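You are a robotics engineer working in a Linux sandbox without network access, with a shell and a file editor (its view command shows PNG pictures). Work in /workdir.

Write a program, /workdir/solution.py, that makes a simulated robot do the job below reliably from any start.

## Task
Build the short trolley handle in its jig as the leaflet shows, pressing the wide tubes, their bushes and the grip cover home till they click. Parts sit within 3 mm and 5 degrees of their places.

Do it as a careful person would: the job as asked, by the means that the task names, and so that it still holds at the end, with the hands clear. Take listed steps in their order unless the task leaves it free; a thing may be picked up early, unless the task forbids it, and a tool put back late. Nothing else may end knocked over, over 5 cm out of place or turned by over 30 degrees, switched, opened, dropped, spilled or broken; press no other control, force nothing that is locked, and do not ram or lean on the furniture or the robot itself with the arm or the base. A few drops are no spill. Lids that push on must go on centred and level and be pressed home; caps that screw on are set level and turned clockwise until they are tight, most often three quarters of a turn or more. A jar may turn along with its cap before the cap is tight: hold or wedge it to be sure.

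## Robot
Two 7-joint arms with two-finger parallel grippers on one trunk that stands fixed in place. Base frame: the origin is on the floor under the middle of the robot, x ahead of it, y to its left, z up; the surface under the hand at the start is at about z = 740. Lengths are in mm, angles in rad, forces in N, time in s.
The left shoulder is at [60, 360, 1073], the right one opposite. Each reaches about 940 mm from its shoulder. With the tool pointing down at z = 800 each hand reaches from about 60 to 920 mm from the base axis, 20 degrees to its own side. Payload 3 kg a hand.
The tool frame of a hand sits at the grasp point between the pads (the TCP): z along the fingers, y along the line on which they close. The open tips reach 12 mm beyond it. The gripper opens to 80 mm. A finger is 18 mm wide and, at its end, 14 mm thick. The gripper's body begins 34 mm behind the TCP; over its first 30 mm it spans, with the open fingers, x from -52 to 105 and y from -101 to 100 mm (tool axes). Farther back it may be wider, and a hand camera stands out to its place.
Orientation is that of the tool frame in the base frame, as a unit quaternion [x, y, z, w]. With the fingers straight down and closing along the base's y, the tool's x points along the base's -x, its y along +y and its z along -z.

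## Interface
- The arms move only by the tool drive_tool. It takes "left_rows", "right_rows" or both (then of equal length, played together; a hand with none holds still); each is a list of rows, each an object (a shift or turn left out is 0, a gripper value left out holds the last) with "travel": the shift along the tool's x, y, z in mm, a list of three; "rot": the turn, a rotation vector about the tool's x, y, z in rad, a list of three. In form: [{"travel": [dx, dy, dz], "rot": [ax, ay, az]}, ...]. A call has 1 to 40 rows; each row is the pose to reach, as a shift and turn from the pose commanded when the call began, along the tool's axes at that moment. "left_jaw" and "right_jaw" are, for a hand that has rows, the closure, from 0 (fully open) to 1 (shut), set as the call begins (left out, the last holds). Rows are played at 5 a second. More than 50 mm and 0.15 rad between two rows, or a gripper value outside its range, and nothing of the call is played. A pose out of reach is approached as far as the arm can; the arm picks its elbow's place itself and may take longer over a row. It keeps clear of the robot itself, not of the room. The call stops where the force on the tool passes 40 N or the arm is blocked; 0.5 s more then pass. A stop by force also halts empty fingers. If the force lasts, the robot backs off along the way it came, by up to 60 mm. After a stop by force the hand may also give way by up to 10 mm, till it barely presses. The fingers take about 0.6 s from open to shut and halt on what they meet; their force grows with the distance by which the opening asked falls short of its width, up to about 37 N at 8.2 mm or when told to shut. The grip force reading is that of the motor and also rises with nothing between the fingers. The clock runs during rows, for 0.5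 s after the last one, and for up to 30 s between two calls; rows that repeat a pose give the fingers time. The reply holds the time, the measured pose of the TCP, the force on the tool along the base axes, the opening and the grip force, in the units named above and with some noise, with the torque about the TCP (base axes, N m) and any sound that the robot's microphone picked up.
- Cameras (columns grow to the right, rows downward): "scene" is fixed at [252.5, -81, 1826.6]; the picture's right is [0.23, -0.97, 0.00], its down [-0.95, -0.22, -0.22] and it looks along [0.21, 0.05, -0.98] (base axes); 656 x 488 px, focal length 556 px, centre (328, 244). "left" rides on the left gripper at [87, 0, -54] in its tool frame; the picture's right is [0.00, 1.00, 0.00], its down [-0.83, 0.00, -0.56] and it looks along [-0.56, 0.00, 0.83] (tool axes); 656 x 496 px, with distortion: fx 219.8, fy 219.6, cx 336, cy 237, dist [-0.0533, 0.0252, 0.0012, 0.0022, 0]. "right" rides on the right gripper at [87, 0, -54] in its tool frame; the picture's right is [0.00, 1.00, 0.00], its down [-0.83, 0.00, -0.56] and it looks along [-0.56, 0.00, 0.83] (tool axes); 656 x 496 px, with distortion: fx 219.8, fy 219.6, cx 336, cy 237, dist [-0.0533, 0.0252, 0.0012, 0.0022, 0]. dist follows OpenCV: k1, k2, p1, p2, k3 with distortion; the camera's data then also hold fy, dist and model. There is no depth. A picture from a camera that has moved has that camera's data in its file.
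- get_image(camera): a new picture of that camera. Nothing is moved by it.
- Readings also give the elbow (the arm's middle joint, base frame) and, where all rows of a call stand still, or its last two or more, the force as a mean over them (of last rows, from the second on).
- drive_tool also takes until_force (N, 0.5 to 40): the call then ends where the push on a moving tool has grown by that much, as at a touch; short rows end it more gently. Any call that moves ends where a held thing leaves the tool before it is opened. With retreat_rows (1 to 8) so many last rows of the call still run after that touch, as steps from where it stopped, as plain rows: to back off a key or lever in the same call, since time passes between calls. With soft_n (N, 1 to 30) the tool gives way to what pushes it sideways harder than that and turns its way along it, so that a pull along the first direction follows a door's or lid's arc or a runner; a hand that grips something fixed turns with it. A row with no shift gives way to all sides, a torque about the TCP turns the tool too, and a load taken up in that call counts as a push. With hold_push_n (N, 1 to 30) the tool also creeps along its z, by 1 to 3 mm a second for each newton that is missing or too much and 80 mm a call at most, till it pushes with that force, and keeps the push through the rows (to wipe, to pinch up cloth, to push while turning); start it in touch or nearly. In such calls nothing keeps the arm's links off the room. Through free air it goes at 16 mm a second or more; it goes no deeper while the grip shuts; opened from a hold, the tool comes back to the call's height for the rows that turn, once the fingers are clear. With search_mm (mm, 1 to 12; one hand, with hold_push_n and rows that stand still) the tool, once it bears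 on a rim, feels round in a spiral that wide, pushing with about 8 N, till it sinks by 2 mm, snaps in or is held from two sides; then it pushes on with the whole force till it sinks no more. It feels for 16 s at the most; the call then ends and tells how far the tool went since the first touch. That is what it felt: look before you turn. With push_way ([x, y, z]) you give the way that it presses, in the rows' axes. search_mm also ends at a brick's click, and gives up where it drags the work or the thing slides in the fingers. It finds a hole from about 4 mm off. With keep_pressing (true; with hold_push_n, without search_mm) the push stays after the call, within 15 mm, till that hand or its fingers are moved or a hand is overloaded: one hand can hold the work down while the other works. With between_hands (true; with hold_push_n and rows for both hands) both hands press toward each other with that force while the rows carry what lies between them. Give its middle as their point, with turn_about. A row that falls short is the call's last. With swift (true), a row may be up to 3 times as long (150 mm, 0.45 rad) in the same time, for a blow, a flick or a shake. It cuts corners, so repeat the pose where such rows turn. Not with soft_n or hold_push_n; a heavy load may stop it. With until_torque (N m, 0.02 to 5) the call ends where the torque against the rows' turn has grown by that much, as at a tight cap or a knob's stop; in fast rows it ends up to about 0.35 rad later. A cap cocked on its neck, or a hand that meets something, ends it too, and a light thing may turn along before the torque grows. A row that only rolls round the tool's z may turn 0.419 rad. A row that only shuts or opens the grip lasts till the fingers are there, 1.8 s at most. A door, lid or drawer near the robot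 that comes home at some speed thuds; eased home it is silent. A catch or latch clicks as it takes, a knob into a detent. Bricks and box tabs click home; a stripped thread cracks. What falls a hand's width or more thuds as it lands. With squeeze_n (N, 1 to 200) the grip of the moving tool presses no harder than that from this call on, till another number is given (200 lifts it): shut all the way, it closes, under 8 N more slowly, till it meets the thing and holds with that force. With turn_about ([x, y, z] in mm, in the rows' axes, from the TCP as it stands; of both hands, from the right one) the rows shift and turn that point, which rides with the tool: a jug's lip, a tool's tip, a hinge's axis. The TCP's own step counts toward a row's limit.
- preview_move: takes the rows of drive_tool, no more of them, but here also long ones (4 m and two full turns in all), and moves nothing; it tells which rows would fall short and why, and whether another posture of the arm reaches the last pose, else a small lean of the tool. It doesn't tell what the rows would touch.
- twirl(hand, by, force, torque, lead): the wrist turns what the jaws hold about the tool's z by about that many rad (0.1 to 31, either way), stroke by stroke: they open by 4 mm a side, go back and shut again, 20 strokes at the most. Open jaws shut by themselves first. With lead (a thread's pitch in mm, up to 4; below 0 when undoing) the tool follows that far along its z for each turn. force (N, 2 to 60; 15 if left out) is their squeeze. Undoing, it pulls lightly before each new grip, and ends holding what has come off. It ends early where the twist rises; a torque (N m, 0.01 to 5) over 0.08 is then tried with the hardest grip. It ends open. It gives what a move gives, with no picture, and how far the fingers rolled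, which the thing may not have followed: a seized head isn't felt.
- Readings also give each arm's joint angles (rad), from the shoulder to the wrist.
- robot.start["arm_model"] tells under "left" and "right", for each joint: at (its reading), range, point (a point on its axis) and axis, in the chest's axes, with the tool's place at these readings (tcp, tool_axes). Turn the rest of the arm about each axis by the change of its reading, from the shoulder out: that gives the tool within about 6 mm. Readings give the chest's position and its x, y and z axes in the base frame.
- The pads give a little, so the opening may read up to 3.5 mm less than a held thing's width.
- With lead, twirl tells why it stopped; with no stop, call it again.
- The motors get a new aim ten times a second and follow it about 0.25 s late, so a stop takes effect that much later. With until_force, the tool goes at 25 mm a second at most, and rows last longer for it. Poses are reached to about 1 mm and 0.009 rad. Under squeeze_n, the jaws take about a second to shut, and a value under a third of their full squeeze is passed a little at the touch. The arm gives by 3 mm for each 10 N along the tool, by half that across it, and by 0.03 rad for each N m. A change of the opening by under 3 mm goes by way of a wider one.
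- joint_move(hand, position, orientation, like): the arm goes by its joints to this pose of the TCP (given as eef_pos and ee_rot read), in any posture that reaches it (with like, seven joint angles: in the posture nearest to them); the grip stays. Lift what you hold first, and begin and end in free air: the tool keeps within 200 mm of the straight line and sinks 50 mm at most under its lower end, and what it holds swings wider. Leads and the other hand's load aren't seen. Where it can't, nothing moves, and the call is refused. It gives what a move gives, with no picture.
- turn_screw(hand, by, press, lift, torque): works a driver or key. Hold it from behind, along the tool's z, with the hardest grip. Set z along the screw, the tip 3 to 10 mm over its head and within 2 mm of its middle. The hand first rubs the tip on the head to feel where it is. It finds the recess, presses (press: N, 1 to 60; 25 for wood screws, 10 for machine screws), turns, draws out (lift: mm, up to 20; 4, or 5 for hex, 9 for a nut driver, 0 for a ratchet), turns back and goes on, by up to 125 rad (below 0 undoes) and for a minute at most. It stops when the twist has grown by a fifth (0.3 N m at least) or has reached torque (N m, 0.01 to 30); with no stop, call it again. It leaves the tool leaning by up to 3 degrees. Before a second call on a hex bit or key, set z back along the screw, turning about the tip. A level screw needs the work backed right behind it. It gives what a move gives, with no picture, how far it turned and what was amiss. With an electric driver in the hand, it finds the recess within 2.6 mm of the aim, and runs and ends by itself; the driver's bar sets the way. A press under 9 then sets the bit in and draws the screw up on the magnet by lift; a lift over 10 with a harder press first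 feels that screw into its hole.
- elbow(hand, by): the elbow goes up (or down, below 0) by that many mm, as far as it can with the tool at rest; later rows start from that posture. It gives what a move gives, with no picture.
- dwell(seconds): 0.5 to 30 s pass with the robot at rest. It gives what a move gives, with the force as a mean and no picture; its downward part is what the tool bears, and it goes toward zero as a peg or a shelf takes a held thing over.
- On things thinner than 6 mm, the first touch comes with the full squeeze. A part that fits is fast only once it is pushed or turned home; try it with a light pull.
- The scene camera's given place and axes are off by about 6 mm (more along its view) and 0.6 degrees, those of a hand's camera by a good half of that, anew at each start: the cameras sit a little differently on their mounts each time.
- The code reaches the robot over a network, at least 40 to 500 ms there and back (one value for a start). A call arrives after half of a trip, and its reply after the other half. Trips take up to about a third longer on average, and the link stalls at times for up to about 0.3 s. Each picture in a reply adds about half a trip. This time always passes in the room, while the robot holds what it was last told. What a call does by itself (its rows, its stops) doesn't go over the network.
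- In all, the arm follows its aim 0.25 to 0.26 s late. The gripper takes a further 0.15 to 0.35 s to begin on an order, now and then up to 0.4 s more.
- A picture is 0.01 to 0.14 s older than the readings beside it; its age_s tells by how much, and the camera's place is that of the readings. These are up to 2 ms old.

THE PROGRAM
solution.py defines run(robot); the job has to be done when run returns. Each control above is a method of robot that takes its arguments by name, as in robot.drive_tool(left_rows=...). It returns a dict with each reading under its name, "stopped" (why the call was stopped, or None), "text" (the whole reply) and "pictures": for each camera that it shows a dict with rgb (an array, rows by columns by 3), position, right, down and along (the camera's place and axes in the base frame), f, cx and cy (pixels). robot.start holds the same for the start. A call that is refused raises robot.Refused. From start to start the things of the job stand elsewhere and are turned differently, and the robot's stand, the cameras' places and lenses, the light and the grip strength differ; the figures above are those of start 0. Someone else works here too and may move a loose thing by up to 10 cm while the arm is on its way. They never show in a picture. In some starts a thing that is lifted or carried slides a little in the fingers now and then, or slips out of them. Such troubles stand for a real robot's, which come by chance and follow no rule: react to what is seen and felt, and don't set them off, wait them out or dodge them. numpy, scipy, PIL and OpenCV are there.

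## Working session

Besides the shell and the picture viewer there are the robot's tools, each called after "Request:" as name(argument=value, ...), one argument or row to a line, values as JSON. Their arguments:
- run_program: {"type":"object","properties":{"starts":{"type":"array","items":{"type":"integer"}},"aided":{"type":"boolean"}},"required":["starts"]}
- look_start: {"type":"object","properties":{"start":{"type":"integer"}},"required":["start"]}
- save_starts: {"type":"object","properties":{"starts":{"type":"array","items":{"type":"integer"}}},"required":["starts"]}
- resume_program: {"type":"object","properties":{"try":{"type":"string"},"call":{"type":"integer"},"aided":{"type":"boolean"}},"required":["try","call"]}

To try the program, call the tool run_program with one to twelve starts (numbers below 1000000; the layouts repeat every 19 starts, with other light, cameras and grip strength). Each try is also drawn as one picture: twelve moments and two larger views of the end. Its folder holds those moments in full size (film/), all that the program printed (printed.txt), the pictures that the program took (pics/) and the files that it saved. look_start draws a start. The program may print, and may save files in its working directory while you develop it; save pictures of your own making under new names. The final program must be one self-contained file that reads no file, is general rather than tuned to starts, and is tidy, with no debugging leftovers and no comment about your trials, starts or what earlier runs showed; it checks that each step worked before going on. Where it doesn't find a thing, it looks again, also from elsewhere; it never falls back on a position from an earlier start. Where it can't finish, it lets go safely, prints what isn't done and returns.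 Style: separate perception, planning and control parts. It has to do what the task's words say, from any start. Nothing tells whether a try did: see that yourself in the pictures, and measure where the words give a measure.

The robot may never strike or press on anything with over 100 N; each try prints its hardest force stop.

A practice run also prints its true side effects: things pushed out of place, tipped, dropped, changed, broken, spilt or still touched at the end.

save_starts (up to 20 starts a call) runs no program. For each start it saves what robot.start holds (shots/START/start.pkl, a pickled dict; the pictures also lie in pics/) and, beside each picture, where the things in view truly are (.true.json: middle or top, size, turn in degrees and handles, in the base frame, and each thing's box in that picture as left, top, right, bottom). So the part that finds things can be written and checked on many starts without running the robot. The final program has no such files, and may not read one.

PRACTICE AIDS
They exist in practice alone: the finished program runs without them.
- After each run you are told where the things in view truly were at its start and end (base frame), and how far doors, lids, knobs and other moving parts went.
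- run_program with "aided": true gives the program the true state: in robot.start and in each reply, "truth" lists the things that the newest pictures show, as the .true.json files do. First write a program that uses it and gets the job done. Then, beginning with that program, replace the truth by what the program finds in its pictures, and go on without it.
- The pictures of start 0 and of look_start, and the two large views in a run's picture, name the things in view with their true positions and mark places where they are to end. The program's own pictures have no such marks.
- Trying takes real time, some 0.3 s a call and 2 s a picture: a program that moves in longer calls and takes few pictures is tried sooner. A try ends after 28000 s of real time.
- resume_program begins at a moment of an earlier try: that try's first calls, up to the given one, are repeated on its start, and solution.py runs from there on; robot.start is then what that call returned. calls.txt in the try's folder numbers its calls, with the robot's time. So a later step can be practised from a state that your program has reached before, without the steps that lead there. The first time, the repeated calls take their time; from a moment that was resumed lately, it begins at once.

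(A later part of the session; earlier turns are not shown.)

```bash
cd /workdir && cat dev/rec.py dev/e12.py dev/lib.py dev/mont.py dev/ctl.py; cat dev/e8.py dev/e10.py; ls runs/015_start1 runs/015_start1/pics; cat shots/0/pics/*scene*.true.json | head -c 3000; ls shots/0 shots/0/pics
```

```text
# ---- development recorder ----
import pickle as _pickle, time as _time, traceback as _tb
class _Rec:
    def __init__(s, robot):
        s.r = robot; s.start = robot.start; s.Refused = robot.Refused; s.log = [('start', {}, s.strip(robot.start))]; s.t = 0
    def strip(s, r):
        r = dict(r)
        if r.get('pictures'): r['pictures'] = {c: {k: v for k, v in p.items() if k != 'rgb'} for c, p in r['pictures'].items()}
        return r
    def __getattr__(s, name):
        def call(**kw):
            t = _time.time()
            try: r = getattr(s.r, name)(**kw)
            except s.Refused as e:
                s.log.append((name, kw, str(e))); raise
            s.t += _time.time() - t; s.log.append((name, kw, s.strip(r))); return r
        return call
_run = run
def run(robot):
    global REC
    REC = r = _Rec(robot); t = _time.time()
    try: _run(r)
    finally:
        _pickle.dump(r.log, open('rec.pkl', 'wb')); print(f'real {_time.time()-t:.0f} s, robot {r.t:.0f} s, cpu {_time.process_time():.0f} s')

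def run(robot):
    L,R=hands=Hand(robot,'left'),Hand(robot,'right'); L.other,R.other=R,L
    def park(h): h.move(aimed((360,h.arm.outward*520,1040),0),opening=80)
    for h in sorted(hands,key=lambda h:-h.tool[1,3]*h.arm.outward): park(h)
    for h in hands:
        s=h.arm.outward
        for x,y,z,yaw,pitch in [(470,560,1000,-30,-15),(760,540,1000,-60,-10),(780,330,1000,0,-5),(730,100,1000,-70,-5),(620,300,960,-90,-20),(560,60,960,-140,-15),(450,0,1000,-40,-10),(470,280,1000,0,-15)]:
            h.move(aimed((x,s*y,z),s*yaw*DEG,pitch*DEG)); h.drive([h.aim]); h.look()
            q,ok=h.arm.postures([h.tool]); print(h.side,ok,np.round(q[0],2),h.joints,np.round(h.tool[:3,3]-(x,s*y,z),1))
        park(h)
import glob,pickle,json,sys,time
from PIL import Image
PIXEL_ORIGIN=-0.5; LAST_FREE_ROW=420
for f in ['10_geometry','30_view']: exec(compile(open(f'/workdir/src/{f}.py').read(),f,'exec'))
np.set_printoptions(precision=2, suppress=True, linewidth=160)
def campose(p): 
    return pose(Rotation.from_matrix(np.array([p['right'],p['down'],p['along']]).T).as_matrix(),p['position'])
def loadv(f):
    p=pickle.load(open(f,'rb')); v=View(p,campose(p),pose(p['tool'][1],p['tool'][0]),p['width']); v.hand=p['cam']; v.name=f.split('v_')[-1][:-4]; v.truth=p.get('truth'); return v
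def overlay(view,bodies,s=3,g=0.6,crop=True,screens=()):
    im=cv2.resize((255*(view.rgb/255.)**g).astype(np.uint8),None,fx=s,fy=s,interpolation=cv2.INTER_CUBIC); allp=[]
    for i,(sh,T) in enumerate(bodies):
        e=Edges(view,sh,T,bodies[:i]+bodies[i+1:]+list(screens))
        if not len(e.points): continue
        px=(view.pixels(carry(T,e.points))+.5)*s-.5; allp.append(px)
        for u,v in px: cv2.circle(im,(int(round(u*8)),int(round(v*8))),7,(255,0,0),-1,cv2.LINE_AA,3)
    if crop and allp:
        a=np.vstack(allp); lo=np.maximum(a.min(0)-40,0).astype(int); hi=(a.max(0)+40).astype(int); im=im[lo[1]:hi[1],lo[0]:hi[0]]
    return np.ascontiguousarray(im)
def pack(ims,W=1960,out='/workdir/pics/m.png'):
    rows=[[]]
    for im in ims:
        im=im[:,:W]
        if sum(i.shape[1] for i in rows[-1])+im.shape[1]>W: rows.append([])
        rows[-1].append(im)
    R=[]
    for r in rows:
        H=max(i.shape[0] for i in r); a=np.hstack([np.pad(i,((0,H-i.shape[0]),(0,0),(0,0))) for i in r]); R.append(np.pad(a,((0,0),(0,W-a.shape[1]),(0,0))))
    Image.fromarray(np.vstack(R)).save(out)
import sys; sys.path.insert(0,'/workdir/dev')
from cam import *
import argparse
a=argparse.ArgumentParser(); a.add_argument('dir'); a.add_argument('names',nargs='+'); a.add_argument('-g',type=float,default=1); a.add_argument('-s',type=float,default=1.5); a.add_argument('-c',type=int,default=2); a.add_argument('-b',default='0,0,656,400'); a.add_argument('-o',default='/workdir/pics/m.png')
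a=a.parse_args(); x0,y0,x1,y1=map(int,a.b.split(','))
ims=[]
for n in a.names:
    im=(np.array(Image.open(f'{a.dir}/{n}').convert('RGB')) if n.endswith(('.png','.jpg')) else load(f'{a.dir}/v_{n}.pkl')['rgb'])[y0:y1,x0:x1]
    im=(255*(im/255.)**a.g).astype(np.uint8)
    im=cv2.resize(im,None,fx=a.s,fy=a.s,interpolation=cv2.INTER_CUBIC); cv2.putText(im,n,(5,20),0,.7,(255,255,0),2); ims.append(im)
H=max(i.shape[0] for i in ims); W=max(i.shape[1] for i in ims)
ims=[np.pad(i,((0,H-i.shape[0]),(0,W-i.shape[1]),(0,0))) for i in ims]
while len(ims)%a.c: ims.append(ims[0]*0)
Image.fromarray(np.vstack([np.hstack(ims[i:i+a.c]) for i in range(0,len(ims),a.c)])).save(a.o)
import pickle,time
np.set_printoptions(precision=2, suppress=True, linewidth=160)
DOWN=pose(np.diag([-1.,1,-1]))
def tool(x,y,z,yaw,pitch=0): return shift(x,y,z)@turn(Z*yaw*DEG)@turn(-Y*pitch*DEG)@DOWN
class A:
    def __init__(s,robot,h):
        s.r=robot;s.h=h;s.read(robot.start);s.aim=s.T.copy()
    def read(s,r):
        h=s.h; s.last=r
        s.T=pose(Rotation.from_quat(r[h+'_ee_rot']).as_matrix(),r[h+'_eef_pos']);s.F=np.array(r[h+'_ft_force']);s.w=r[h+'_grip_width']
    def log(s,tag):
        r=s.last; known=('stopped','text','clock','chest position','chest axes','truth','pictures')
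        ex={k:v for k,v in r.items() if k not in known and not k.startswith(('left_','right_','stop')) and 'joints allow' not in k}
        print(f"{r['clock']:.0f} {s.h[0]} {tag:8s}",s.T[:3,3],'e',s.T[:3,3]-s.aim[:3,3],untwist(inverse(s.aim)@s.T)[3:]/DEG,'F',s.F,r[s.h+'_torque'],'w',s.w,r[s.h+'_grasp_force'],(r['stopped'] or '')[28:60],ex or '')
    def go(s,T=None,tag='',w=None,step=45,hold=0,**kw):
        T=s.aim if T is None else T
        d=untwist(inverse(s.aim)@T); n=int(max(1,np.ceil(length(d[:3])/step),np.ceil(length(d[3:])/.14)))
        rows=[{'travel':list(d[:3]*i/n),'rot':list(d[3:]*i/n)} for i in list(range(1,n+1))+[n]*hold]
        if w is not None: kw[s.h+'_jaw']=1-w/80
        s.read(s.r.drive_tool(**{s.h+'_rows':rows},**kw)); s.aim=T.copy()
        if tag or (s.last['stopped'] and 'until_force' not in kw): s.log(tag)
        if s.last['stopped'] or 'hold_push_n' in kw or length(s.T[:3,3]-T[:3,3])>4 and length(s.F)<3: s.aim=pose(s.aim[:3,:3],s.T[:3,3])
        elif length(s.F)<2.5: s.aim=s.aim@twist(.3*untwist(inverse(s.aim)@s.T))
    def dz(s,d,tag='',**kw): s.go(shift(z=d)@s.aim,tag,**kw)
    def pic(s,name):
        r=s.r.get_image(camera=s.h); p=dict(r['pictures'][s.h]); p.update(truth=r.get('truth'),cam=s.h,tool=(s.T[:3,3],s.T[:3,:3]),width=s.w)
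        pickle.dump(p,open(f'v_{name}.pkl','wb')); return r.get('truth') or []
def show(tr,*names):
    for t in tr:
        if any(n in t['name'] for n in names): print('   TRUE',t['name'],t['centre'],t['yaw'],t['tilt'],t['foot_top_z'])
def show(tr,*names):
    for t in tr:
        if any(n in t['name'] for n in names) and t['centre'][2]>810: print('   TRUE',t['name'],t['centre'],t['yaw'],t['tilt'],t['foot_top_z'])
def near(tr,name,x,y): return min((t for t in tr if name in t['name']),key=lambda t:np.hypot(t['centre'][0]-x,t['centre'][1]-y))
def pick(a,x,y,z,yaw,w,name,H=930,**kw):
    a.go(at_height(a.aim,H)); a.go(tool(x,y,H,yaw),w=w+16); a.go(tool(x,y,max(z+40,860),yaw)); t=near(a.pic(name+'_look'),name,x,y); x,y=t['centre'][:2]
    if name not in('rod','return'): yaw+=(t['yaw']-yaw+90)%180-90
    a.go(tool(x,y,z+30,yaw)); a.go(tool(x,y,z+4,yaw)); a.go(tool(x,y,z,yaw)); a.pic(name+'_at')
    a.go(None,w=0,**kw); a.go(tool(x,y,H,yaw),'lifted'); a.pic(name+'_held')
    assert a.w>2
def down(a,y,yaw,H,z):
    a.go(tool(535,y,H,yaw))
    for d in (10,4,0): a.go(tool(535,y,z+d,yaw))
    assert a.w>2
def run(robot):
    L=A(robot,'left');R=A(robot,'right')
    pick(L,419,268,755,-96,40,'foot',900); down(L,0,-90,900,773)
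    L.go(tool(535,0,760,-90),'touch',step=2,until_force=8); L.go(None,w=56); L.dz(120); L.go(tool(480,350,950,-90))
    for x,y,yaw,yy in [(712,-20,39,70),(627,-130,44,-70)]:
        pick(R,x,y,810,yaw,20,'wide',940); down(R,yy,90,940,857); R.go(tool(535,yy,828,90),'touch',step=2,until_force=12); R.go(None,w=36); R.dz(60)
    for x,y,yaw,yy in [(414,-67,110,70),(734,-306,178,-70)]:
        pick(R,x,y,763.5,yaw,22,'bush',930); down(R,yy,90,930,872.5); R.go(tool(535,yy,852,90),'touch',step=2,until_force=12); R.go(None,w=38); R.dz(50)
    for x,y,yy in [(576,-276,70),(636,-274,-70)]:
        pick(R,x,y,860,92,14,'narrow',1000); down(R,yy,90,1000,976); R.go(tool(535,yy,872,90),'touch',step=4,until_force=8); R.go(None,w=30); R.dz(50)
    R.go(tool(480,-350,1000,90))
    pick(L,505,308,753.5,-88,40,'bezel',960); down(L,0,-90,960,904); L.pic('bezel_pre')
    L.go(tool(535,0,855,-90),'touch',step=3,until_force=5);L.go(tool(535,0,855,-90),'touch',step=3,until_force=8)
    L.go(None,w=56); L.dz(60); show(L.pic('bezel_in'),'bezel','narrow','bush')
    pick(L,577,226,766,-92,34,'shell',980); down(L,0,-90,980,916); L.log('pre'); show(L.pic('shell_pre'),'shell')
    L.go(tool(535,0,893,-90),'touch',step=2,until_force=5);L.go(tool(535,0,893,-90),'touch',step=2,until_force=10)
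    L.go(None,w=50); L.dz(50); show(L.pic('shell_in'),'shell','narrow')
    L.go(tool(480,350,1000,-90))
    R.go(tool(535,0,960,90)); R.pic('shell_in_r')
    for k,(x,y,yaw,yy) in enumerate([(460,-271,0,30),(786,-329,180,-30)]):
        pick(R,x,y,765,yaw,12,'return',980); down(R,yy,90,980,931); R.log('pre'); show(R.pic('spring_pre%d'%k),'return')
        R.go(tool(535,yy,917.5,90),'touch',step=2,until_force=3); R.pic('spring_low')
        R.go(None,w=24); R.dz(30); show(R.pic('spring_in%d'%k),'return','shell')
    for k,(x,y,yy) in enumerate([(579,-336,70),(639,-334,-70)]):
        pick(R,x,y,854,92,6,'rod',1040); down(R,yy,90,1040,999); R.log('pre'); show(R.pic('rod_pre%d'%k),'rod')
        R.go(tool(535,yy,985,90),'enter',step=2,until_force=3);R.go(tool(535,yy,919.5,90),'touch',step=4,until_force=3); R.pic('rod_low')
        R.go(None,w=14); R.dz(30); show(R.pic('rod_in%d'%k),'rod','shell')
    pick(R,444,-226,760,-6,14,'bar',980); down(R,0,90,980,942); R.log('pre'); show(R.pic('bar_pre'),'bar')
    R.go(tool(535,0,925,90),'touch',step=2,until_force=2); R.go(None,w=26); R.dz(30); show(R.pic('bar_in'),'bar','rod','return','shell'); R.go(tool(480,-350,1000,90))
    pick(L,677,150,756,-112,34,'cover',1000); down(L,0,-90,1000,952); L.log('pre'); show(L.pic('cover_pre'),'cover')
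    L.go(tool(535,0,915,-90),'touch',step=2,until_force=3)
    for i in range(12):
        L.dz(-1.5,'press',hold=1)
        if L.F[2]>22: break
    L.go(pose(L.aim[:3,:3],L.T[:3,3])); L.go(None,w=50); L.dz(50); show(L.pic('cover_in'),'')
def show(tr,*names):
    for t in tr:
        if any(n in t['name'] for n in names) and t['centre'][2]>810: print('   TRUE',t['name'],t['centre'],t['yaw'],t['tilt'],t['foot_top_z'])
def near(tr,name,x,y): return min((t for t in tr if name in t['name']),key=lambda t:np.hypot(t['centre'][0]-x,t['centre'][1]-y))
def pick(a,x,y,z,yaw,w,name,H=930,**kw):
    a.go(at_height(a.aim,H)); a.go(tool(x,y,H,yaw),w=w+16); a.go(tool(x,y,max(z+40,860),yaw)); t=near(a.pic(name+'_look'),name,x,y); x,y=t['centre'][:2]
    if name not in('rod','return'): yaw+=(t['yaw']-yaw+90)%180-90
    a.go(tool(x,y,z+30,yaw)); a.go(tool(x,y,z+4,yaw)); a.go(tool(x,y,z,yaw)); a.pic(name+'_at')
    a.go(None,w=0,**kw); a.go(tool(x,y,H,yaw),'lifted'); a.pic(name+'_held')
    assert a.w>2
def down(a,y,yaw,H,z):
    a.go(tool(535,y,H,yaw))
    for d in (10,4,0): a.go(tool(535,y,z+d,yaw))
    assert a.w>2

def run(robot):
    L=A(robot,'left');R=A(robot,'right')
    def spy(n): return L.pic('spy_'+n)
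    L.go(tool(400,300,900,-60,45))
    spy('rod0')
    R.go(tool(535,67.5,998,90)); R.go(tool(535,67.5,985,90),'enter',step=2,until_force=3,soft_n=2);R.go(at_height(R.aim,925),'touch',step=4,until_force=3,soft_n=2)
    assert R.T[2,3]<940
    R.go(None,w=14); R.dz(30); show(R.pic('rod_in0'),'rod','shell')
    R.go(at_height(R.aim,1000)); G=tool(639,-334,850,60,25); R.go(at_height(G,1000),w=22); R.go(at_height(G,875)); R.go(at_height(G,854));R.go(G,'at'); R.pic('rodt_at'); R.go(None,'close',w=0); show(R.pic('rodt_closed'),'rod'); R.go(at_height(G,1040),'lifted'); show(R.pic('rodt_held'),'rod')
    G=tool(535,-70,1040,70,25); R.go(G)
    for z in (1005,999,996): R.go(at_height(G,z))
    R.log('pre'); tr=R.pic('rodt_pre'); show(tr,'rod'); spy('rod1')
    for dx,dy in [(0,0),(2,0),(-2,0),(0,2),(0,-2),(2,2),(-2,-2),(2,-2),(-2,2)]:
        R.go(shift(dx,dy)@at_height(G,995)); R.dz(-10,'enter',step=2,until_force=3,soft_n=2)
        if not R.last['stopped']: break
        R.dz(3)
    R.go(at_height(R.aim,935),'touch',step=4,until_force=3,soft_n=2)
    assert R.T[2,3]<940
    R.go(None,w=14); R.dz(30); show(R.pic('rod_in1'),'rod','shell'); spy('rods')
    pick(R,444,-226,760,-6,14,'bar',980); down(R,0,90,980,942); R.log('pre'); show(R.pic('bar_pre'),'bar'); spy('bar')
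    for dx,dy in [(0,0),(1.5,0),(-1.5,0),(0,1.5),(0,-1.5)]:
        R.go(tool(535+dx,dy,942,90)); R.go(at_height(R.aim,925),'touch',step=2,until_force=2,soft_n=2)
        if R.T[2,3]<935: break
        R.dz(3)
    R.go(None,w=26); R.dz(30); show(R.pic('bar_in'),'bar','rod','return','shell'); R.go(tool(400,-300,1000,60)); R.go(tool(400,-300,900,60,45))
    L.go(tool(450,300,1000,-90))
    pick(L,677,150,756,-112,34,'cover',1000); L.go(tool(535,0,1080,-90)); R.pic('cover_under'); down(L,0,-90,1000,952); L.log('pre'); show(L.pic('cover_pre'),'cover'); R.pic('spy_cover')
    for dx,dy in [(0,1.5),(0,0),(1.5,0),(-1.5,0),(0,-1.5)]:
        L.go(tool(535+dx,dy,940,-90)); L.go(at_height(L.aim,915),'touch',step=2,until_force=2,soft_n=2)
        if L.T[2,3]<925: break
        L.dz(3)
    for i in range(12):
        L.dz(-1,'press',hold=1)
        if L.F[2]>18: break
    L.go(pose(L.aim[:3,:3],L.T[:3,3])); L.go(None,w=50); L.dz(50); show(L.pic('cover_in'),''); R.pic('spy_done')
runs/015_start1:
calls.txt
film
film.png
pics
printed.txt
rec.pkl
solution.py

runs/015_start1/pics:
000_left.json
000_left.png
000_right.json
000_right.png
000_scene.json
000_scene.png
006_left.json
006_left.png
010_left.json
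010_left.png
014_left.json
014_left.png
017_left.json
017_left.png
021_left.json
021_left.png
025_left.json
025_left.png
029_left.json
029_left.png
033_left.json
033_left.png
038_right.json
038_right.png
041_right.json
041_right.png
045_right.json
045_right.png
049_right.json
049_right.png
052_right.json
052_right.png
056_right.json
056_right.png
060_right.json
060_right.png
064_right.json
064_right.png
{"time_s": 0.0, "things": [{"name": "foot bracket", "centre": [419.0, 268.0, 757.0], "size": [190.0, 40.0, 34.0], "yaw": -96.0, "tilt": 0, "foot_top_z": [740.0, 774.0], "box": [126, 213, 223, 263]}, {"name": "top bezel", "centre": [505.0, 308.0, 746.0], "size": [192.0, 40.0, 12.0], "yaw": -88.0, "tilt": 0, "foot_top_z": [740.0, 752.0], "box": [133, 182, 216, 212]}, {"name": "grip shell", "centre": [577.0, 226.0, 762.0], "size": [176.0, 34.0, 44.0], "yaw": 88.0, "tilt": 0, "foot_top_z": [740.0, 784.0], "box": [188, 156, 259, 186]}, {"name": "button bar", "centre": [444.0, -226.0, 750.0], "size": [156.0, 14.0, 20.0], "yaw": 174.0, "tilt": 0, "foot_top_z": [740.0, 760.0], "box": [405, 245, 435, 321]}, {"name": "narrow tube", "centre": [576.0, -276.0, 808.0], "size": [22.0, 14.0, 120.0], "yaw": -88.0, "tilt": 0, "foot_top_z": [748.0, 868.0], "box": [454, 203, 480, 227]}, {"name": "push rod", "centre": [579.0, -336.0, 800.0], "size": [6.0, 6.0, 105.0], "yaw": -88.0, "tilt": 0, "foot_top_z": [748.0, 853.0]}, {"name": "return spring", "centre": [460.0, -271.0, 751.0], "size": [12.0, 12.0, 22.0], "yaw": 56.0, "tilt": 0, "foot_top_z": [740.0, 762.0], "box": [441, 275, 449, 283]}, {"name": "narrow tube", "centre": [636.0, -274.0, 808.0], "size": [22.0, 14.0, 120.0], "yaw": -88.0, "tilt": 0, "foot_top_z": [748.0, 868.0], "box": [458, 172, 484, 198]}, {"name": "push rod", "centre": [639.0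, -334.0, 800.0], "size": [6.0, 6.0, 105.0], "yaw": -88.0, "tilt": 0, "foot_top_z": [748.0, 853.0], "box": [493, 184, 510, 200]}, {"name": "return spring", "centre": [786.0, -329.0, 751.0], "size": [12.0, 12.0, 22.0], "yaw": -7.0, "tilt": 0, "foot_top_z": [740.0, 762.0], "box": [498, 129, 507, 139]}, {"name": "grip cover", "centre": [677.0, 150.0, 749.0], "size": [176.0, 34.0, 19.0], "yaw": 68.0, "tilt": 0, "foot_top_z": [740.0, 759.0], "box": [258, 127, 303, 162]}, {"name": "wide tube", "centre": [627.0, -130.0, 780.0], "size": [28.0, 20.0, 80.0], "yaw": -136.0, "tilt": 0, "foot_top_z": [740.0, 820.0], "box": [384, 165, 404, 193]}, {"name": "guide bush", "centre": [414.0, -67.0, 751.0], "size": [36.0, 28.0, 22.0], "yaw": 110.0, "tilt": 0, "foot_top_z": [740.0, 762.0], "box": [328, 270, 348, 287]}, {"name": "wide tube", "centre": [712.0, -20.0, 780.0], "size": [28.0, 20.0, 80.0], "yaw": 39.0, "tilt": 0, "foot_top_z": [740.0, 820.0], "box": [341, 112, 357, 143]}, {"name": "guide bush", "centre": [734.0, -306.0, 751.0], "size": [36.0, 28.0, 22.0], "yaw": 178.0, "tilt": 0, "foot_top_z": [740.0, 762.0], "box": [477, 145, 495, 166]}, {"name": "spring stand", "centre": [495.0, -352.0, 748.0], "size": [80.0, 36.0, 16.0], "yaw": -90.0, "tilt": 0, "foot_top_z": [740.0, 756.0], "box": [466, 259, 492, 282]}]}shots/0:
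pics
start.pkl

shots/0/pics:
000_left.json
000_left.png
000_left.true.json
000_right.json
000_right.png
000_right.true.json
000_scene.json
000_scene.png
000_scene.true.json
```

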